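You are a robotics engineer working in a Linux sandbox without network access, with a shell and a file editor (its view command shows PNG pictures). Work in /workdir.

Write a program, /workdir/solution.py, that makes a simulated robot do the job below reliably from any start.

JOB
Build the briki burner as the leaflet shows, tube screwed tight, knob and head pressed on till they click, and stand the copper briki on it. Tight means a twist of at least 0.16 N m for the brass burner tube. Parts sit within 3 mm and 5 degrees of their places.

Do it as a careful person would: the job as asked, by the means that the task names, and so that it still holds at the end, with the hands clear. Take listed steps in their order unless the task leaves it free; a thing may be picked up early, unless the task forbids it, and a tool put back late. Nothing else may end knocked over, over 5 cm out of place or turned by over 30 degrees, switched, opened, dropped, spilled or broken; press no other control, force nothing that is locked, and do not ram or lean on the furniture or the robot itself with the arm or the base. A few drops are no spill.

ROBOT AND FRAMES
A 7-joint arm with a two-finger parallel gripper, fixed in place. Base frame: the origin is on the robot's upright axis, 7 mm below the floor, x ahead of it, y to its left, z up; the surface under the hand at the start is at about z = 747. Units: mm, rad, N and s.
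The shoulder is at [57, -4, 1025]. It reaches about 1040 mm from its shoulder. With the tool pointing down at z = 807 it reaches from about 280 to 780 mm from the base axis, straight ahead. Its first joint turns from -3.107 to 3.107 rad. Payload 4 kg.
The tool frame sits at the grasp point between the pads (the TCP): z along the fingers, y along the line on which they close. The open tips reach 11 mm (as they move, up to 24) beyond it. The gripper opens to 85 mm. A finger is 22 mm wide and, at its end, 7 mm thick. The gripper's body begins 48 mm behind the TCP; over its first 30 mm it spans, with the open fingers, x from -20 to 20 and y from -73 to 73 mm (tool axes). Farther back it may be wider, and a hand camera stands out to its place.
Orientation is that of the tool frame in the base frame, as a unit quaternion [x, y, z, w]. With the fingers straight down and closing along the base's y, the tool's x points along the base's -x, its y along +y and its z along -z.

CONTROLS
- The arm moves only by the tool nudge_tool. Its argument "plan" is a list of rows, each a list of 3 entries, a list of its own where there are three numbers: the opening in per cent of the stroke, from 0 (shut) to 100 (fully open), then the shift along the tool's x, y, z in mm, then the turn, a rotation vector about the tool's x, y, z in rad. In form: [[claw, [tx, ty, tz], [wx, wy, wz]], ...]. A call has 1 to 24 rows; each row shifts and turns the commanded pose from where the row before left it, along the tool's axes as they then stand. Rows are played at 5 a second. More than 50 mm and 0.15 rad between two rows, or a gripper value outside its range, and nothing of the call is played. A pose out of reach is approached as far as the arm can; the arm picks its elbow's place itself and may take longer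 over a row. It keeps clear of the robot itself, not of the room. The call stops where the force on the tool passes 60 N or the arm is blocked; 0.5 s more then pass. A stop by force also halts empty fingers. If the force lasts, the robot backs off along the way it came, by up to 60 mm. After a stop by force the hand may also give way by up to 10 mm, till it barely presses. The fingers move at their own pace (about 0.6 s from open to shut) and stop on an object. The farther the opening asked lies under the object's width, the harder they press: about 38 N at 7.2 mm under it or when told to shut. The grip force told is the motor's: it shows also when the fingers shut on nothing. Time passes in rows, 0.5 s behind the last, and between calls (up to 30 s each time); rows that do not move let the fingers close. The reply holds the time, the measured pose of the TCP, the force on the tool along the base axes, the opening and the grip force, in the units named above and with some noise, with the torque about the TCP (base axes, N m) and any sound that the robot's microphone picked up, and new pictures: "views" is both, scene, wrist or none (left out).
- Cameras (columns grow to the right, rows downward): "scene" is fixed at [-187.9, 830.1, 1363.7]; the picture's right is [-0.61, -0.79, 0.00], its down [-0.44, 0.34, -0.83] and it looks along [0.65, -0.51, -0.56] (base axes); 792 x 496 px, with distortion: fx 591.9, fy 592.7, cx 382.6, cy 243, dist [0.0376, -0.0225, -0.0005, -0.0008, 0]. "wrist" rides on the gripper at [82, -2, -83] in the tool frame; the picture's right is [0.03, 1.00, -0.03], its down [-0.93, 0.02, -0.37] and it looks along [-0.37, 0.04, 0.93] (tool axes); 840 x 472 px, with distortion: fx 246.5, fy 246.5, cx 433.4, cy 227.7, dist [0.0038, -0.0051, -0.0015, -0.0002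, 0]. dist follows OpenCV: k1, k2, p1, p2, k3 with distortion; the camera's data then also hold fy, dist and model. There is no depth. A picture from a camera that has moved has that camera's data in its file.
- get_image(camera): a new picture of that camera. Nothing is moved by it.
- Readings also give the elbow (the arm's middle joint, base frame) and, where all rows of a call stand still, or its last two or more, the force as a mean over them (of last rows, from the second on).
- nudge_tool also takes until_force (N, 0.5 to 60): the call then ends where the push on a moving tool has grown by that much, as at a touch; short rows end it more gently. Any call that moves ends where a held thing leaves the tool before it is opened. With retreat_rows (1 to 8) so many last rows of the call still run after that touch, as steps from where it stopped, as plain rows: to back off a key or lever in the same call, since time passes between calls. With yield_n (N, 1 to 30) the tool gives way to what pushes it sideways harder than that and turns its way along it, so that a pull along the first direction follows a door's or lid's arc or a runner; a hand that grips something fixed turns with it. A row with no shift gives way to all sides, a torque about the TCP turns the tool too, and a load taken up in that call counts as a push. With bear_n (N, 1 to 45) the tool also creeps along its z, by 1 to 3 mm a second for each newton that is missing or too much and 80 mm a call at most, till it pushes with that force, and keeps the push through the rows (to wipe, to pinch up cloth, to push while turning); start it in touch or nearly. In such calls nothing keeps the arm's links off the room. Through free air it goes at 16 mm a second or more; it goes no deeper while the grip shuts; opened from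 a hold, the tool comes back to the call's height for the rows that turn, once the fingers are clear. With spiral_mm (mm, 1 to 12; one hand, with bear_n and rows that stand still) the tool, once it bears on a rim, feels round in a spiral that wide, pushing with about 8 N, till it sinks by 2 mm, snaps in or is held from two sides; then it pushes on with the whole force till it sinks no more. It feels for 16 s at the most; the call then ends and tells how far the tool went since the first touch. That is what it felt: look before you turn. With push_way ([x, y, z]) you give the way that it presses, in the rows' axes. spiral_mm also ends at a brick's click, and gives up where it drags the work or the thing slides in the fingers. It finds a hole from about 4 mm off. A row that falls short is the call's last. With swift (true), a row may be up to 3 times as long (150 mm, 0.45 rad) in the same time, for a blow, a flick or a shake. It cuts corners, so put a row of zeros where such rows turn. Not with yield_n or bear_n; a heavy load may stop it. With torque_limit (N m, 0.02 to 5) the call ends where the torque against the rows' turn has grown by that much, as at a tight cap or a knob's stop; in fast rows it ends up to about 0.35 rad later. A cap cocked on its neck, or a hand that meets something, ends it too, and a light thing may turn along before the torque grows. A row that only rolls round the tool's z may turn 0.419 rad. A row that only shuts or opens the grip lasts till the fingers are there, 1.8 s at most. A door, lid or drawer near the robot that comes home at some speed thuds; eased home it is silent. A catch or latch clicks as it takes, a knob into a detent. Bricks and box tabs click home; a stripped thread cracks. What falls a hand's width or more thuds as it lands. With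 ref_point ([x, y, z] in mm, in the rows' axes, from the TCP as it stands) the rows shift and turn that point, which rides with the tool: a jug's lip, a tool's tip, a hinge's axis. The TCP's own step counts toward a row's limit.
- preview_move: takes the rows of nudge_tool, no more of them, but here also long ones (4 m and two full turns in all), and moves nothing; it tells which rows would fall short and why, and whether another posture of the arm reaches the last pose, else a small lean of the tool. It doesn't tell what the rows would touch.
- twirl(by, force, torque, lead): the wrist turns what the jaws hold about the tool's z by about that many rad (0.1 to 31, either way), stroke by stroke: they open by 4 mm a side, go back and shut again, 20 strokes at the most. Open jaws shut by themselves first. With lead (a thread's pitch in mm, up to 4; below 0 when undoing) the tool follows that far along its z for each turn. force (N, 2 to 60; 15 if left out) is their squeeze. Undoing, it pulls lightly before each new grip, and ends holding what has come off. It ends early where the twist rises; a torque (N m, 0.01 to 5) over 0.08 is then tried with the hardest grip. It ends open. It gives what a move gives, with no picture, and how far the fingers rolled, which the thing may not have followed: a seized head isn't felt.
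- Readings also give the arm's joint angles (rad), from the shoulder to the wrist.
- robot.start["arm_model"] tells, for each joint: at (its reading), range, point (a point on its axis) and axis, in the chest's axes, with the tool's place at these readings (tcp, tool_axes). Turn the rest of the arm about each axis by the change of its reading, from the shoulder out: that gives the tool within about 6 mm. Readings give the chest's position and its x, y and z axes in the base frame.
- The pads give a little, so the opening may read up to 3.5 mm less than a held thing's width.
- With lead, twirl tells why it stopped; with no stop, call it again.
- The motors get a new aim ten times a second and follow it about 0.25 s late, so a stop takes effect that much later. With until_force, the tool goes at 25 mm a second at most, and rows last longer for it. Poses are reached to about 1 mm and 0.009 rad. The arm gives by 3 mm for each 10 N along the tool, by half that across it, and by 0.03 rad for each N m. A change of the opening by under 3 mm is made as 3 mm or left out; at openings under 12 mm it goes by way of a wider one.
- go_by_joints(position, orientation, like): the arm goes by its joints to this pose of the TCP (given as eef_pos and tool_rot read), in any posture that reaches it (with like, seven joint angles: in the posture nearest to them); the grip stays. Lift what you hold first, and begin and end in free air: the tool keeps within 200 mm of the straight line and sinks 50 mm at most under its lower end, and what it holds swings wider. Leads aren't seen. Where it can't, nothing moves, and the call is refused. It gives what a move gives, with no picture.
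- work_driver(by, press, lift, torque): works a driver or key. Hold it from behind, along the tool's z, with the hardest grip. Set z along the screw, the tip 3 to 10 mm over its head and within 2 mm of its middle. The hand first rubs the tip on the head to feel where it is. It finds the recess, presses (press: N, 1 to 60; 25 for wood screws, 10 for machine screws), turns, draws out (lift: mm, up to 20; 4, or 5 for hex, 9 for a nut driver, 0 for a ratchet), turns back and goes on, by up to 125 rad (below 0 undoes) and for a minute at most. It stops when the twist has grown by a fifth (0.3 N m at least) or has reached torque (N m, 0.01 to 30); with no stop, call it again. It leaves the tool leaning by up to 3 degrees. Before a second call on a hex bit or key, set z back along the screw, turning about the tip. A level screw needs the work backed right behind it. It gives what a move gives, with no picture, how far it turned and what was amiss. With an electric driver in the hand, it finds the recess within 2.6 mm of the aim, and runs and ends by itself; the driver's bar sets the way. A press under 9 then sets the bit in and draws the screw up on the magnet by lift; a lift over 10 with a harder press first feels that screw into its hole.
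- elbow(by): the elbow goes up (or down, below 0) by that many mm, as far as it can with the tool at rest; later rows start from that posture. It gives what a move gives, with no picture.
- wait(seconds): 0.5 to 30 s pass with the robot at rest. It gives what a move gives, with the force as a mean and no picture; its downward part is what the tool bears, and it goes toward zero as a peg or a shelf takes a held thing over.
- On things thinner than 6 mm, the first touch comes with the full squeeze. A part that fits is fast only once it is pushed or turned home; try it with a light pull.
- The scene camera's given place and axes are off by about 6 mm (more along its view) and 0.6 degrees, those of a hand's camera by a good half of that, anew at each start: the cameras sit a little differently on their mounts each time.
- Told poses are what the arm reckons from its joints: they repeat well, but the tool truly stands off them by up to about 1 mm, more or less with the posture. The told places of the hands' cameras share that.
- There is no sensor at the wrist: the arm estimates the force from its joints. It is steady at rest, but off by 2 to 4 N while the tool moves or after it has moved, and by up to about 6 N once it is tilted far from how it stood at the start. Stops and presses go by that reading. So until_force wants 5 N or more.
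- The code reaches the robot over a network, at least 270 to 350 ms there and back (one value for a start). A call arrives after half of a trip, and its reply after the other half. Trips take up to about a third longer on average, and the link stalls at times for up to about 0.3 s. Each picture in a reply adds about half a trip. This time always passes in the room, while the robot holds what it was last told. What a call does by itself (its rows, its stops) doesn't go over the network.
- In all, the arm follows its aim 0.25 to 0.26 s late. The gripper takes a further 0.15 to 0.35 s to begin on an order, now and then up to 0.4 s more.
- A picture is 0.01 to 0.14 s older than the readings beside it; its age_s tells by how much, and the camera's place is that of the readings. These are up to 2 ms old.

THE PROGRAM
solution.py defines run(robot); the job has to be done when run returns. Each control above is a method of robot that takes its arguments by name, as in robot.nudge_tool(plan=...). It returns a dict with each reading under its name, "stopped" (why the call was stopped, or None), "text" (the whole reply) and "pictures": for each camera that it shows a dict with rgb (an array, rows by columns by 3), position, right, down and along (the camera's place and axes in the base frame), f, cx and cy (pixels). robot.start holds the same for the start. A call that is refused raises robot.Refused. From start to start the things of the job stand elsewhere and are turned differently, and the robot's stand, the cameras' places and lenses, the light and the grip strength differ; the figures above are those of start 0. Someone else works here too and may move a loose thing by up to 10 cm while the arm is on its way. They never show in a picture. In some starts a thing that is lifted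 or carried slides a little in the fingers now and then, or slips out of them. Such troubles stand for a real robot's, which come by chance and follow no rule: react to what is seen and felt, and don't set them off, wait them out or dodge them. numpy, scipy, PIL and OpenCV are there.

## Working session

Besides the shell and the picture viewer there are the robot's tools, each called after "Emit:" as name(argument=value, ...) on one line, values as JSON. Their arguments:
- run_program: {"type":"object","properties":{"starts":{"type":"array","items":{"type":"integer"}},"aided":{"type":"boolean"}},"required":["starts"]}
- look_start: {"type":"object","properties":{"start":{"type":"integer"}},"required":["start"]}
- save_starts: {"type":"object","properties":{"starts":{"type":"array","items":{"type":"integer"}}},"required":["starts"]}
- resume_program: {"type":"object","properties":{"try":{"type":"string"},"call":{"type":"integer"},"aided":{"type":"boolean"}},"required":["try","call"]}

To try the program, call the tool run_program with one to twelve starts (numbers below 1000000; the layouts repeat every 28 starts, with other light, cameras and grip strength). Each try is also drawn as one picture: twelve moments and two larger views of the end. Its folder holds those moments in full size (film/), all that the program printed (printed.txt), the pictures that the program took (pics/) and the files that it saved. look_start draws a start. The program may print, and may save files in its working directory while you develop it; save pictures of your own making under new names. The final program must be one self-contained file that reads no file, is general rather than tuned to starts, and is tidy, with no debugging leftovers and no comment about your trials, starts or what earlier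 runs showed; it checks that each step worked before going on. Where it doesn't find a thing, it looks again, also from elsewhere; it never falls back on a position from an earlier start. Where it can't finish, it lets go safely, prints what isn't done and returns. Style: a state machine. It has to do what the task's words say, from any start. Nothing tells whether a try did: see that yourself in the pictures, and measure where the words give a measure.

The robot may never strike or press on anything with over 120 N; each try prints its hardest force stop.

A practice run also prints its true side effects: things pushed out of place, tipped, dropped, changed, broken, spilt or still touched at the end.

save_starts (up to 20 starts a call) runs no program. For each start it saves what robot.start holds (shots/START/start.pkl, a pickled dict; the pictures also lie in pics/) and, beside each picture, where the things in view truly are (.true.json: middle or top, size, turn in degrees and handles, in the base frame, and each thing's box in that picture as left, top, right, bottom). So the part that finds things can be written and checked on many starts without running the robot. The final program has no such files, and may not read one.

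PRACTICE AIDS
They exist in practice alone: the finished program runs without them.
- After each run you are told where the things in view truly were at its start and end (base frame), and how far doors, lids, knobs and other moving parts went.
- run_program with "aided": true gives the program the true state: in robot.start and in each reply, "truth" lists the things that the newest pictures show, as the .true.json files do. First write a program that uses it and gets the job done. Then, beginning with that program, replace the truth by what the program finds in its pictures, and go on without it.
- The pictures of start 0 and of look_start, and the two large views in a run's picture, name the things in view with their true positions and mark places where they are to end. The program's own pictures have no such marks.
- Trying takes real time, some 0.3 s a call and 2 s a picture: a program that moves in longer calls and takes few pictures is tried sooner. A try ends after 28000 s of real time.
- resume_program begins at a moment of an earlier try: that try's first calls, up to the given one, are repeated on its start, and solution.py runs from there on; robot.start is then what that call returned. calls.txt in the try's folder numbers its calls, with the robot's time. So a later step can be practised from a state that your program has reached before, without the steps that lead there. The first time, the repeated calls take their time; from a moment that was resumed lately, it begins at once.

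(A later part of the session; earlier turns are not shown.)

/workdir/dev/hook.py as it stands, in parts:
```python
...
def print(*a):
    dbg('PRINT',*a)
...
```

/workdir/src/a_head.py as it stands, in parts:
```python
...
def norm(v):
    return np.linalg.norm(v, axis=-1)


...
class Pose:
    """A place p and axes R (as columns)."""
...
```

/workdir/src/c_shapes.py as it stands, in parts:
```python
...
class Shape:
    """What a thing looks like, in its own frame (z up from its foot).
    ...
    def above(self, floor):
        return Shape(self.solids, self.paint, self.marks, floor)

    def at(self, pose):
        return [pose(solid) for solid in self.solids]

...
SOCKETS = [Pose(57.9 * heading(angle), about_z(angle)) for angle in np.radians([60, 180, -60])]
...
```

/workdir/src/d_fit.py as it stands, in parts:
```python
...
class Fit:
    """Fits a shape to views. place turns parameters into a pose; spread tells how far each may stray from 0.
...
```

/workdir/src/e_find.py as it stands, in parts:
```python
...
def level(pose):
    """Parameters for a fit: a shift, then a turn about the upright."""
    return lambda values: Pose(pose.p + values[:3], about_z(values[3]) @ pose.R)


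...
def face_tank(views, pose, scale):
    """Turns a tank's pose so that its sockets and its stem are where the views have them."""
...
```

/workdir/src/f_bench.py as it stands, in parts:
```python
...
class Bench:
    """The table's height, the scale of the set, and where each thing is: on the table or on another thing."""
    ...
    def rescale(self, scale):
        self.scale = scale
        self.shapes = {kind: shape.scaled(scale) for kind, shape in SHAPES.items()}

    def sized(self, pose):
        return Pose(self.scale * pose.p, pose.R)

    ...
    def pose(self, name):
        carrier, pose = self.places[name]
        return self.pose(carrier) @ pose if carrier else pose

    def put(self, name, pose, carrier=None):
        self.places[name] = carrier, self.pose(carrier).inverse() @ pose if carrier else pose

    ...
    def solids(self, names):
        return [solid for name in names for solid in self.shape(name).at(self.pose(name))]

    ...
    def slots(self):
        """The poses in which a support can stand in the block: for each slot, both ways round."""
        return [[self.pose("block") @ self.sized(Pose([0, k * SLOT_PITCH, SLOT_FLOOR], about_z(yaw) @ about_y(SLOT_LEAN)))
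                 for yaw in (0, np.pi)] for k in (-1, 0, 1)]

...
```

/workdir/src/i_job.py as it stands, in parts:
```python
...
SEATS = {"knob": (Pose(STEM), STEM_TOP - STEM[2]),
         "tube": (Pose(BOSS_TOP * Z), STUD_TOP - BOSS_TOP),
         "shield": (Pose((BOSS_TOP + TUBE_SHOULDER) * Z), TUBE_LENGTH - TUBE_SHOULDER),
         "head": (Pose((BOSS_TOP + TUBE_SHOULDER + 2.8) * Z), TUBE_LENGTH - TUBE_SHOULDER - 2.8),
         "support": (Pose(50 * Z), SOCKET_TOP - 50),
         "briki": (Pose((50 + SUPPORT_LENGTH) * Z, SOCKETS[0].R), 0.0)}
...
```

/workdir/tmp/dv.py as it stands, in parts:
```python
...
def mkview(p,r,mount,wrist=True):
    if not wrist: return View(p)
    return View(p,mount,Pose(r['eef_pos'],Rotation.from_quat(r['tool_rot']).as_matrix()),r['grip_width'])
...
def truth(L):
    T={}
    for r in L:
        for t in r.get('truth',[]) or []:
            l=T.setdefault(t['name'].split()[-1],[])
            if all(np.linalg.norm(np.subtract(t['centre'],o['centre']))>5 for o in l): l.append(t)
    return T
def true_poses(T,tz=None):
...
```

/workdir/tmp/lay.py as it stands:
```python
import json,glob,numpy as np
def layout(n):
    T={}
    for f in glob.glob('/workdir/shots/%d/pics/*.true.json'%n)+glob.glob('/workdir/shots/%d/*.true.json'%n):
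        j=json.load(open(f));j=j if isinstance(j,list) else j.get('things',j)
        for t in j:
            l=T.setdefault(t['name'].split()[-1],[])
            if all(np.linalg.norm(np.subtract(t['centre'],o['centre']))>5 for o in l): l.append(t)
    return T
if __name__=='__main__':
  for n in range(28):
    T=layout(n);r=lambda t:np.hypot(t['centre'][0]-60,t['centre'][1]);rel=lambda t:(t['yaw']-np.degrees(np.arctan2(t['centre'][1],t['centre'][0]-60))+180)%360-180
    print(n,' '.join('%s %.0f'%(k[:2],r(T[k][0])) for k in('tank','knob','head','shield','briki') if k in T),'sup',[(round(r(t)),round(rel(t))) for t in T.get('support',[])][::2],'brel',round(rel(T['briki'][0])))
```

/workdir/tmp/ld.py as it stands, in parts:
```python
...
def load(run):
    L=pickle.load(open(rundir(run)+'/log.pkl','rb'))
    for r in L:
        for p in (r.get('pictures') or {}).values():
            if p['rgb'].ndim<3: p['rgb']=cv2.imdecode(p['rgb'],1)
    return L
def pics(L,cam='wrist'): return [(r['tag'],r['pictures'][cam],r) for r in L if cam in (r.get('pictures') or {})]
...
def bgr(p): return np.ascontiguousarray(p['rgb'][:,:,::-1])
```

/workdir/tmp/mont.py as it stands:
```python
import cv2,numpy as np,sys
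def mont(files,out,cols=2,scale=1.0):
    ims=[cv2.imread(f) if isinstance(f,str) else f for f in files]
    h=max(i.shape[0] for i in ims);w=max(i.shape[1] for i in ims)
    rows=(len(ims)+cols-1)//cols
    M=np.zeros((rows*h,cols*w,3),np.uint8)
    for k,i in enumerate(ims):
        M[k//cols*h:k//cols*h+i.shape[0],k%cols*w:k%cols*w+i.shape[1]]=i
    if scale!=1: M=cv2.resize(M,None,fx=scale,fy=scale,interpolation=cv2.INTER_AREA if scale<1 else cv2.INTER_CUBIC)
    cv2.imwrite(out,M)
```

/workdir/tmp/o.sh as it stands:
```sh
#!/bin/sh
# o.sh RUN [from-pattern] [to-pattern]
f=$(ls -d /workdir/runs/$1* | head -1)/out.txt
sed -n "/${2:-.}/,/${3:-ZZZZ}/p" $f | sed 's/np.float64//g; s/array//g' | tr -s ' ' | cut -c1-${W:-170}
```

```bash
cd /workdir; ls runs | tail -2; W=200 tmp/o.sh 019 | grep -v "^ #"
```

```text
018_start30
019_start30
start [579.2 355.6 877.2] [-1.06 0.74 1.48] 32.5 -0.3 [([579.0, 355.0, 859.0], 0)]
step 3.0 [579.2 355.6 876.7] [ 0.2 -0.1 5.8] 32.5 -0.1 [([579.0, 355.0, 859.0], 0)]
step 3.0 [579.3 355.4 876.1] [-0.6 -0.1 8.4] 32.5 -0.4 [([579.0, 355.0, 858.0], 0)]
step 3.0 [579.1 355.6 875.4] [-0.6 -1.3 10.8] 32.5 -0.6 [([579.0, 355.0, 858.0], 1)]
step 3.0 [579.1 355.8 873.8] [-1.6 -1. 11. ] 32.5 -0.3 [([579.0, 355.0, 856.0], 0)]
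step 3.0 [578.9 355.8 873.7] [-2.2 -0.3 14.6] 32.5 -0.5 [([579.0, 355.0, 856.0], 1)]
step -10.2 [579.2 355.8 873.7] [-2. 0.8 2.2] 32.5 -0.2 [([579.0, 355.0, 856.0], 0)]
up [579.4 356.5 899. ] [-1.4 1.2 -2.8] 37.5 -0.3 [([579.0, 355.0, 856.0], 0)]
shut [579.4 356.4 898.8] [-1.39 1.1 -2.85] 0.0 -0.3 [([579.0, 355.0, 856.0], 0)]
 | stopped in row 6: the force on the tool changed by as much as was asked; the commanded pose now lies on the row's line, as far along as the tool got
touch [579.4 356.3 888.7] [-4.4 -1.2 -0.7] 0.0 -0.2 [([579.0, 355.0, 856.0], 0)]
step 3.0 [579.3 356.3 888.7] [-2.9 -1.1 3.1] 0.0 -0.5 [([579.0, 355.0, 856.0], 0)]
step 3.0 [579.3 356.3 888.6] [-3.7 -1.8 6.9] 0.0 -0.5 [([579.0, 355.0, 856.0], 0)]
step 3.0 [579.5 356.3 888.6] [-4.6 -1.5 10.5] 0.0 -0.5 [([579.0, 355.0, 856.0], 0)]
step 3.0 [579.4 356.2 888.6] [-4.4 -1.5 14.4] 0.0 -0.7 [([579.0, 355.0, 856.0], 1)]
step 3.0 [579.6 356.4 888.4] [-5. -2.2 18.9] 0.0 -0.3 [([579.0, 355.0, 856.0], 0)]
step 3.0 [579.7 356.6 888.2] [-4.1 -2.8 22.2] 0.0 -0.1 [([579.0, 355.0, 855.0], 0)]
step 3.0 [579.3 356.3 887.8] [-3.6 -2.8 24. ] 0.0 -0.6 [([579.0, 355.0, 855.0], 1)]
step 3.0 [579.8 356.6 887.1] [-4.7 -3.8 27.3] 0.0 -0.3 [([579.0, 355.0, 855.0], 0)]
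step 3.0 [579.5 356.3 886.9] [-2.4 -3.1 29.5] 0.0 -0.7 [([579.0, 355.0, 854.0], 1)]
 | heard: snap
step 3.0 [579.8 356.3 883.1] [-2. 0. 28.8] 0.0 -0.4 [([579.0, 355.0, 850.0], 0)]
step -12.0 [579.8 356.6 883.1] [ 2.4 0.2 14.3] 0.0 -0.3 [([579.0, 355.0, 850.0], 0)]
step -10.0 [578.2 355.6 883.3] [1. 0.9 2.5] 0.0 -0.6 [([579.0, 355.0, 850.0], 0)]
end [579.4 355.4 937. ] [-0.3 -1.3 -1.4] 0.0 -0.5 [([579.0, 355.0, 850.0], 0)]
```

```bash
cd /workdir
cd tmp && python3 - <<'E'
from lay import *
for n in range(28):
    T=layout(n);c=np.array(T['tank'][0]['centre'][:2])
    o=[]
    for k,l in T.items():
        for t in l:
            if t['size'][2]>130:
                d=c-t['centre'][:2]
                if k=='leaflet':
                    y=np.radians(t['yaw']);d=abs(np.array([[np.cos(y),np.sin(y)],[-np.sin(y),np.cos(y)]])@d)-np.array(t['size'][:2])/2;o.append('leaf %.0f'%np.linalg.norm(np.maximum(d,0)))
                else: o.append('%s %.0f'%(k,np.linalg.norm(d)-t['size'][0]/2))
    print(n,o)
E
cd ..; W=250 tmp/o.sh 017 "STATE choose ..tube" "STATE choose ..shield" | grep -v "^ #.*\(swing\|move<\)" | tail -42
```

```text
0 []
1 []
2 []
3 []
4 []
5 []
6 []
7 []
8 []
9 []
10 []
11 []
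12 []
13 []
14 []
15 []
16 []
17 []
18 []
19 []
20 ['mill 262']
21 []
22 []
23 []
24 ['mill 368']
25 []
26 []
27 ['mill 177']
approach [466.13 253.93 740.16] [0.75 0.56 0. 0. ] q 0.76 in 0.98 shown 1.00
STATE pick ['tube']
 #58 go<feel<pick {'until_force': 10} t175 [466.8, 253.9, 785.5] F [-1.3, -2.1, -1.6] w 38.0 q3 -0.01
 #59 grip<pick t177 [466.8, 253.9, 785.7] F [-1.2, -2.2, -1.3] w 20.0 q3 -0.01
inhand [ 1.8 -1.43 -0.02 -0.08] q 0.79 n 42 w 20.0 19.323306499698486
 TRUE-believed(tool) [ 0.4 0.9 -0.49] tilt 0 vs 0 yaw -79.0
inhand [ 0.23 -0.97 0.02 -0.24] q 0.61 n 44 w 20.0 19.323306499698486
 TRUE-believed(tool) [ 0.44 0.81 -0.19] tilt 0 vs 0 yaw -79.0
STATE carry ['tube']
inhand [ 2.04 -1.57 -0.03 0.44] q 0.65 n 40 w 20.0 19.323306499698486
 TRUE-believed(tool) [-0.31 0.58 -0.7 ] tilt 0 vs 0 yaw -66.0
tank [-0.03 -0.23 -0. -0. ] q 1.00 n 92 shown 1.00
inhand [-2.9 1.7 -0.14 0.83] q 0.67 n 33 w 20.0 19.323306499698486
 TRUE-believed(tool) [-0.43 0.51 -0.1 ] tilt 0 vs 0 yaw -66.0
tank [ 0.14 0.02 -0.02 0. ] q 1.00 n 108 shown 0.89
STATE seat ['tube']
 #64 go<feel<seat {'until_force': 7.0} t188 [579.2, 355.8, 849.0] F [0.1, -1.4, -1.6] w 20.0 q3 -0.03
 | stopped in row 6: the force on the tool changed by as much as was asked; the commanded pose now lies on the row's line, as far along as the tool got
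height 6.2 entry 10.9
 TRUE-believed(tool) [-0.08 0.5 -0.2 ] tilt 0 vs 0 yaw -66.0
 #65 bear<seat {'bear_n': 10} t191 [579.2, 355.8, 848.9] F [-3.4, -4.0, 9.6] w 20.0 q3 -0.03
height 6.1 entry 10.9
 TRUE-believed(tool) [-0.08 0.5 -0.3 ] tilt 0 vs 0 yaw -66.0
inhand [ 1.63 -1.14 0.01 -0.08] q 0.56 n 45 w 20.0 19.323306499698486
 TRUE-believed(tool) [-0.08 0.5 -0.3 ] tilt 0 vs 0 yaw -66.0
 #66 seat {'by': 20, 'force': 20, 'torque': 0.25, 'lead': 1.5} t253 [579.5, 355.5, 845.2] F [-1.2, 0.0, -0.9] w 30.0 q3 0.58
 | fingers rolled: 15.708
 | strokes: 6
height 2.3 entry 10.9
 TRUE-believed(tool) [ 1.15 -0.07 -0.99] tilt 0 vs 0 yaw 114.0
{'stopped': None, 'time': 253.1, 'eef_pos': [579.5, 355.5, 845.2], 'tool_rot': [-0.321, 0.947, 0.0, -0.005], 'force': [-1.2, 0.0, -0.9], 'mean force': [-1.7, -0.1, -1.49], 'wrist_torque': [0.01, -0.51, -0.1], 'grip_width': 30.0, 'grip_force': 0.1, 'j
 #67 seat {'by': 20, 'force': 20, 'torque': 0.25, 'lead': 1.5} t305 [579.2, 355.5, 843.9] F [-1.4, -1.7, -0.4] w 30.8 q3 0.35
 | fingers rolled: 8.762
 | strokes: 5
 | stopped: the twist at the wrist rose to the torque asked for
height 1.1 entry 10.9
 TRUE-believed(tool) [ 1.21 0.16 -0.3 ] tilt 0 vs 0 yaw -60.0
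{'stopped': 'the twist at the wrist rose to the torque asked for', 'time': 305.4, 'eef_pos': [579.2, 355.5, 843.9], 'tool_rot': [0.731, -0.682, -0.005, 0.001], 'force': [-1.4, -1.7, -0.4], 'mean force': [-1.35, -1.57, -0.42], 'wrist_torque': [0.26, -
STATE release ['tube']
 #68 grip<release t307 [579.2, 355.5, 843.9] F [-1.3, -1.5, -0.3] w 26.8 q3 0.35
tank [ 0.07 -0.37 -0. -0. ] q 1.00 n 94 shown 0.84
STATE choose ['shield']
```

```bash
cd /workdir/tmp && cat ld.py && cat > t8.py <<'E'
from dv import *
L=load('017_start30')
P=[(i,r) for i,r in enumerate(L) if r.get('pictures',{}).get('wrist') is not None and i]
for k,(i,r) in enumerate(P): print(k,i,r['tag'][:30],r['eef_pos'],end=' | ') if 58<k<82 else 0
E
python3 t8.py; grep calib ../runs/017_start30/out.txt
```

```text
import pickle,cv2,numpy as np,glob
from mont import mont
np.set_printoptions(suppress=True,precision=2,linewidth=200)
def rundir(run): return sorted(glob.glob('/workdir/runs/%s*'%run))[0]
def load(run):
    L=pickle.load(open(rundir(run)+'/log.pkl','rb'))
    for r in L:
        for p in (r.get('pictures') or {}).values():
            if p['rgb'].ndim<3: p['rgb']=cv2.imdecode(p['rgb'],1)
    return L
def pics(L,cam='wrist'): return [(r['tag'],r['pictures'][cam],r) for r in L if cam in (r.get('pictures') or {})]
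def allpics(L): return [(r['tag'],list(r['pictures'].values())[-1],r) for r in L if r.get('pictures')]
def bgr(p): return np.ascontiguousarray(p['rgb'][:,:,::-1])
59 186 look<inhand<pick [590.7, 194.1, 833.5] | 60 188 look<inhand<pick [590.5, 193.9, 878.1] | 61 191 look<inhand<carry [597.2, 310.2, 982.7] | 62 193 look<inhand<carry [598.2, 309.0, 918.8] | 63 198 look<inhand<seat [598.8, 310.3, 868.9] | 64 201 look<release [599.2, 310.3, 917.1] | 65 204 look<approach [623.4, 213.9, 943.8] | 66 206 look<approach [624.4, 213.3, 878.4] | 67 210 look<inhand<pick [622.9, 215.4, 833.5] | 68 212 look<inhand<pick [622.7, 215.5, 878.4] | 69 215 look<inhand<carry [530.1, 361.4, 983.1] | 70 217 look<inhand<carry [529.1, 361.1, 918.1] | 71 221 look<inhand<seat [530.3, 361.0, 872.6] | 72 224 look<release [529.6, 361.4, 922.2] | 73 227 look<approach [760.4, 143.3, 925.7] | 74 229 look<approach [762.4, 142.8, 861.0] | 75 233 look<inhand<pick [762.0, 142.4, 815.7] | 76 235 look<inhand<pick [762.0, 142.3, 861.1] | 77 237 look<inhand<carry [578.2, 355.2, 1039.2] | 78 239 look<look_at<find_tank [535.4, 325.3, 1038.5] | 79 241 look<look_at<find_tank [589.2, 304.0, 1037.8] | 80 243 look<look_at<find_tank [534.9, 384.7, 1099.0] | 81 245 look<look_at<find_tank [535.4, 325.5, 1167.8] | calib 5 [1. 1. 1. 1. 1.] [-1.62  0.8   3.15] [ 4.67 -0.87  0.75] [578.52 355.12 741.16] 0.9106923252272091
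calib 5 [1. 1. 1. 1. 1.] [-1.6  -0.13  3.82] [ 1.86 -1.38  3.26] [578.56 355.15 740.16] 0.9114767216838908
```

```bash
cd /workdir/tmp && cat mont.py && cat > sh.py <<'E'
# python3 sh.py RUN k1,k2,... [crop]  -> a.jpg   (k = wrist picture number, start picture = 0)
import sys
from ld import *
L=load(sys.argv[1]);P=pics(L);ks=[int(k) for k in sys.argv[2].split(',')];w=int(sys.argv[3]) if len(sys.argv)>3 else 840
ims=[]
for k in ks:
    im=(255*(bgr(P[k][1])/255)**.7).astype(np.uint8);h=min(472,w)
    im=im[236-h//2:236+h//2,420-w//2:420+w//2];z=min(1500/min(len(ks),4 if w<840 else 2)/w,3);im=cv2.resize(im,None,fx=z,fy=z,interpolation=cv2.INTER_CUBIC)
    cv2.putText(im,'%d %s'%(k,P[k][0][5:]),(4,16),0,.5,(0,255,255));ims.append(im)
n=4 if w<840 else 2
ims+=[ims[0]*0]*(-len(ims)%n if len(ims)>n else 0)
cv2.imwrite('/workdir/tmp/a.jpg',np.vstack([np.hstack(ims[i:i+n]) for i in range(0,len(ims),n)]))
E
python3 sh.py 017 66,67,69,70,71,73,78,79 340
```

```text
import cv2,numpy as np,sys
def mont(files,out,cols=2,scale=1.0):
    ims=[cv2.imread(f) if isinstance(f,str) else f for f in files]
    h=max(i.shape[0] for i in ims);w=max(i.shape[1] for i in ims)
    rows=(len(ims)+cols-1)//cols
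    M=np.zeros((rows*h,cols*w,3),np.uint8)
    for k,i in enumerate(ims):
        M[k//cols*h:k//cols*h+i.shape[0],k%cols*w:k%cols*w+i.shape[1]]=i
    if scale!=1: M=cv2.resize(M,None,fx=scale,fy=scale,interpolation=cv2.INTER_AREA if scale<1 else cv2.INTER_CUBIC)
    cv2.imwrite(out,M)
```

View /workdir/tmp/a.jpg

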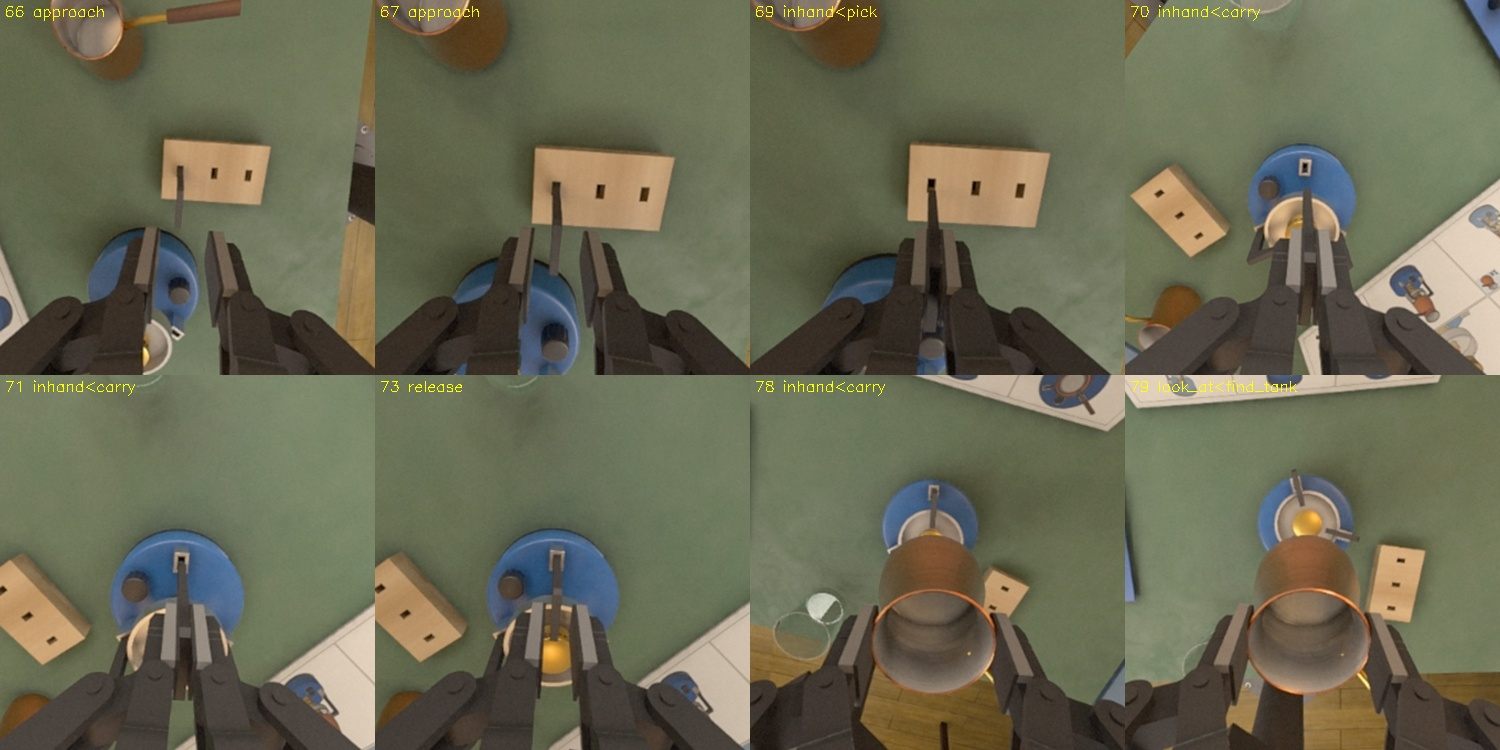

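```bash
cd /workdir/tmp && cat > t8.py <<'E'
from dv import *
L=load('017_start30');P=pics(L)
mount=np.array([-1.6,-0.13,3.82,1.86e-3,-1.38e-3,3.26e-3]);s=0.91148
b=Bench();b.centre[2]=740.16;b.rescale(s)
V=lambda k:mkview(P[k][1],P[k][2],mount)
tank=face_tank([V(7)],Pose([578.56,355.15,740.16]),s);tank=Fit([V(7),V(8)],b.shapes['sockets'],level(tank),(1,1,0,.1),3).pose;b.put('tank',tank)
body=b.shapes['tank'];disc=Shape(body.solids[:1],'blue',floor=body.floor)
rel=[k for k,p in enumerate(P) if 'release' in p[0]];print(rel)
for k,p in enumerate(P):
    if 'carry' in p[0] and k<82 or 'release' in p[0] or 7<=k<=11 or k in(79,80):
        v=V(k);scr=[]
        if k>=78: scr=b.shapes['briki'].at(Pose(v.tool.p-75.5*Z))[:2]
        o=[]
        for fl in (20,38):
            f=Fit([v],disc.above(fl*s),level(tank),(5,5,0,0),5,lambda p:scr);o.append('%s q%.2f n%d in%.2f'%(f.values[:2],f.quality,f.count,f.inside))
        print(k,p[0][5:],*o)
for k,kind in zip([rel[0]]+rel[2:],['knob','tube','shield','head','support','support','support']):
    for so in (SOCKETS if kind=='support' else [Pose()]):
      for dz in (0,6):
        seat=tank@b.sized(so@(Pose(47*Z) if kind=='support' else SEATS[kind][0]))
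        f=Fit([V(k)],b.shapes[kind] if kind!='support' else b.shapes[kind].above(28),level(seat+dz*Z),(.5,.5,6,0),5)
        print(k,kind,dz,f.pose.p-seat.p,'q%.2f n%d in%.2f'%(f.quality,f.count,f.inside))
T=truth(L);tp,_=true_poses(T,740.16);blk=[p for k,p in tp if k=='block'][0];sup=[p for k,p in tp if k=='support'][:3]
for k,p in enumerate(P):
    if 'approach' in p[0] and 48<k<68:
        f=Fit([V(k)],b.shapes['block'],level(blk),(4,4,0,.05),8,lambda p:[x for q in sup for x in b.shapes['support'].at(q)]);b.put('block',f.pose)
        print(k,f.pose.p,'%.3f q%.2f in %.2f'%(f.pose.yaw,f.quality,f.inside),[w[0].p[:2] for w in b.slots()])
print([p.p for p in sup])
E
python3 t8.py
```

```text
[19, 25, 33, 41, 49, 57, 65, 73]
7 look_at<measure [-0.47  0.11] q0.97 n109 in0.85 [-0.47  0.11] q0.97 n109 in0.85
8 look_at<measure [-0.14 -0.1 ] q0.88 n94 in0.83 [-0.12 -0.1 ] q0.88 n92 in0.83
9 look_at<measure [ 0.14 -0.05] q0.91 n151 in0.91 [ 0.14 -0.05] q0.91 n151 in0.91
10 look_at<measure [0.06 0.35] q0.86 n94 in0.78 [0.11 0.35] q0.86 n91 in0.77
11 look_at<measure [-0.01  0.38] q0.83 n150 in0.89 [-0.01  0.38] q0.83 n150 in0.89
16 inhand<carry [-0.1   0.25] q0.88 n148 in0.88 [-0.1   0.25] q0.88 n148 in0.88
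17 inhand<carry [0.48 0.33] q0.80 n148 in0.82 [0.48 0.33] q0.80 n148 in0.82
19 release [0.36 0.37] q0.82 n154 in0.81 [0.36 0.37] q0.82 n154 in0.81
24 inhand<carry [1.84 1.93] q0.77 n84 in0.79 [1.79 2.39] q0.78 n73 in0.78
25 release [1.09 1.48] q0.94 n77 in0.90 [1.08 1.74] q0.91 n68 in0.90
30 inhand<carry [-0.59 -0.64] q0.78 n98 in0.74 [-0.53 -0.61] q0.76 n97 in0.73
31 inhand<carry [ 0.27 -0.26] q0.77 n103 in0.76 [ 0.28 -0.23] q0.77 n100 in0.75
33 release [0.37 0.78] q0.85 n105 in0.85 [0.37 0.69] q0.84 n101 in0.85
38 inhand<carry [-0.68 -0.5 ] q0.73 n97 in0.66 [-0.71 -0.52] q0.73 n96 in0.66
39 inhand<carry [ 0.06 -0.21] q0.59 n123 in0.58 [ 0.06 -0.17] q0.58 n119 in0.56
41 release [-0.01 -0.24] q0.66 n119 in0.57 [-0.03 -0.26] q0.66 n116 in0.56
46 inhand<carry [-0.19 -0.16] q0.69 n91 in0.59 [-0.16 -0.12] q0.67 n89 in0.58
47 inhand<carry [ 0.11 -0.15] q0.74 n108 in0.59 [ 0.13 -0.11] q0.75 n106 in0.58
49 release [-0.15 -0.19] q0.65 n109 in0.56 [-0.18 -0.16] q0.64 n107 in0.55
54 inhand<carry [-0.72 -1.03] q0.84 n45 in0.76 [-0.59 -0.84] q0.83 n41 in0.74
55 inhand<carry [-0.34 -0.93] q0.88 n52 in0.79 [-0.32 -0.75] q0.85 n48 in0.77
57 release [-0.27 -1.2 ] q0.81 n53 in0.74 [-0.11 -0.98] q0.80 n49 in0.72
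62 inhand<carry [0.01 1.49] q0.83 n47 in0.72 [0.08 1.32] q0.84 n44 in0.71
63 inhand<carry [0.22 1.47] q0.80 n55 in0.76 [0.21 1.45] q0.78 n51 in0.75
65 release [0.29 1.26] q0.73 n56 in0.70 [0.28 1.22] q0.71 n52 in0.68
70 inhand<carry [ 0.16 -0.48] q0.85 n47 in0.79 [ 0.11 -0.47] q0.82 n45 in0.78
71 inhand<carry [ 0.39 -0.09] q0.88 n56 in0.84 [ 0.3  -0.08] q0.87 n52 in0.82
73 release [ 0.49 -0.36] q0.87 n52 in0.81 [ 0.59 -0.39] q0.88 n48 in0.79
78 inhand<carry [-0.93 -0.69] q1.00 n50 in0.94 [-0.93 -0.69] q1.00 n50 in0.94
79 look_at<find_tank [-1.05 -0.16] q0.94 n68 in0.65 [-1.05 -0.16] q0.94 n68 in0.65
80 look_at<find_tank [-0.3  -0.06] q0.91 n70 in0.67 [-0.3  -0.06] q0.91 n70 in0.67
19 knob 0 [0.63 1.02 3.08] q0.82 n38 in0.53
19 knob 6 [0.66 1.05 3.19] q0.82 n38 in0.53
33 tube 0 [ 0.41 -0.28  0.56] q0.67 n52 in0.69
33 tube 6 [ 0.45 -0.45  0.78] q0.67 n52 in0.69
41 shield 0 [1.44 0.81 0.67] q0.96 n193 in0.99
41 shield 6 [1.45 0.81 0.67] q0.96 n193 in0.99
49 head 0 [0.64 0.44 4.8 ] q0.82 n71 in0.91
49 head 6 [0.65 0.46 4.83] q0.82 n71 in0.91
57 support 0 [0. 0. 0.] q0.00 n0 in0.00
57 support 6 [0. 0. 6.] q0.00 n0 in0.00
57 support 0 [ 0.13 -0.14 -1.52] q0.86 n51 in0.98
57 support 6 [-0.09  0.11  5.21] q0.85 n55 in0.86
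57 support 0 [0. 0. 0.] q0.00 n0 in0.00
57 support 6 [0. 0. 6.] q0.00 n0 in0.00
65 support 0 [ 0.64  0.29 -1.63] q0.96 n52 in0.97
65 support 6 [ 0.67  0.25 -1.54] q0.94 n52 in0.97
65 support 0 [0. 0. 0.] q0.00 n0 in0.00
65 support 6 [0. 0. 6.] q0.00 n0 in0.00
65 support 0 [0. 0. 0.] q0.00 n0 in0.00
65 support 6 [0. 0. 6.] q0.00 n0 in0.00
73 support 0 [0. 0. 0.] q0.00 n0 in0.00
73 support 6 [0. 0. 6.] q0.00 n0 in0.00
73 support 0 [0. 0. 0.] q0.00 n0 in0.00
73 support 6 [0. 0. 6.] q0.00 n0 in0.00
73 support 0 [-0.02 -0.54  2.6 ] q0.98 n42 in0.91
73 support 6 [-0.07 -0.54  2.66] q0.95 n42 in0.91
50 [594.82 187.3  740.16] -1.032 q1.00 in 0.98 [array([561.8 , 167.57]), array([594.82, 187.3 ]), array([627.84, 207.02])]
51 [594.81 187.47 740.16] -1.033 q1.00 in 0.97 [array([561.78, 167.76]), array([594.81, 187.47]), array([627.84, 207.19])]
58 [594.6  187.31 740.16] -1.032 q1.00 in 0.98 [array([561.6 , 167.56]), array([594.6 , 187.31]), array([627.61, 207.06])]
59 [594.64 187.36 740.16] -1.031 q1.00 in 0.98 [array([561.64, 167.6 ]), array([594.64, 187.36]), array([627.64, 207.12])]
66 [594.63 187.49 740.16] -1.030 q1.00 in 0.98 [array([561.65, 167.7 ]), array([594.63, 187.49]), array([627.62, 207.28])]
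67 [594.61 187.55 740.16] -1.031 q1.00 in 0.93 [array([561.62, 167.76]), array([594.61, 187.55]), array([627.59, 207.33])]
[array([562.  , 167.69, 748.2 ]), array([595.  , 187.69, 748.2 ]), array([628.  , 206.69, 748.2 ])]
```

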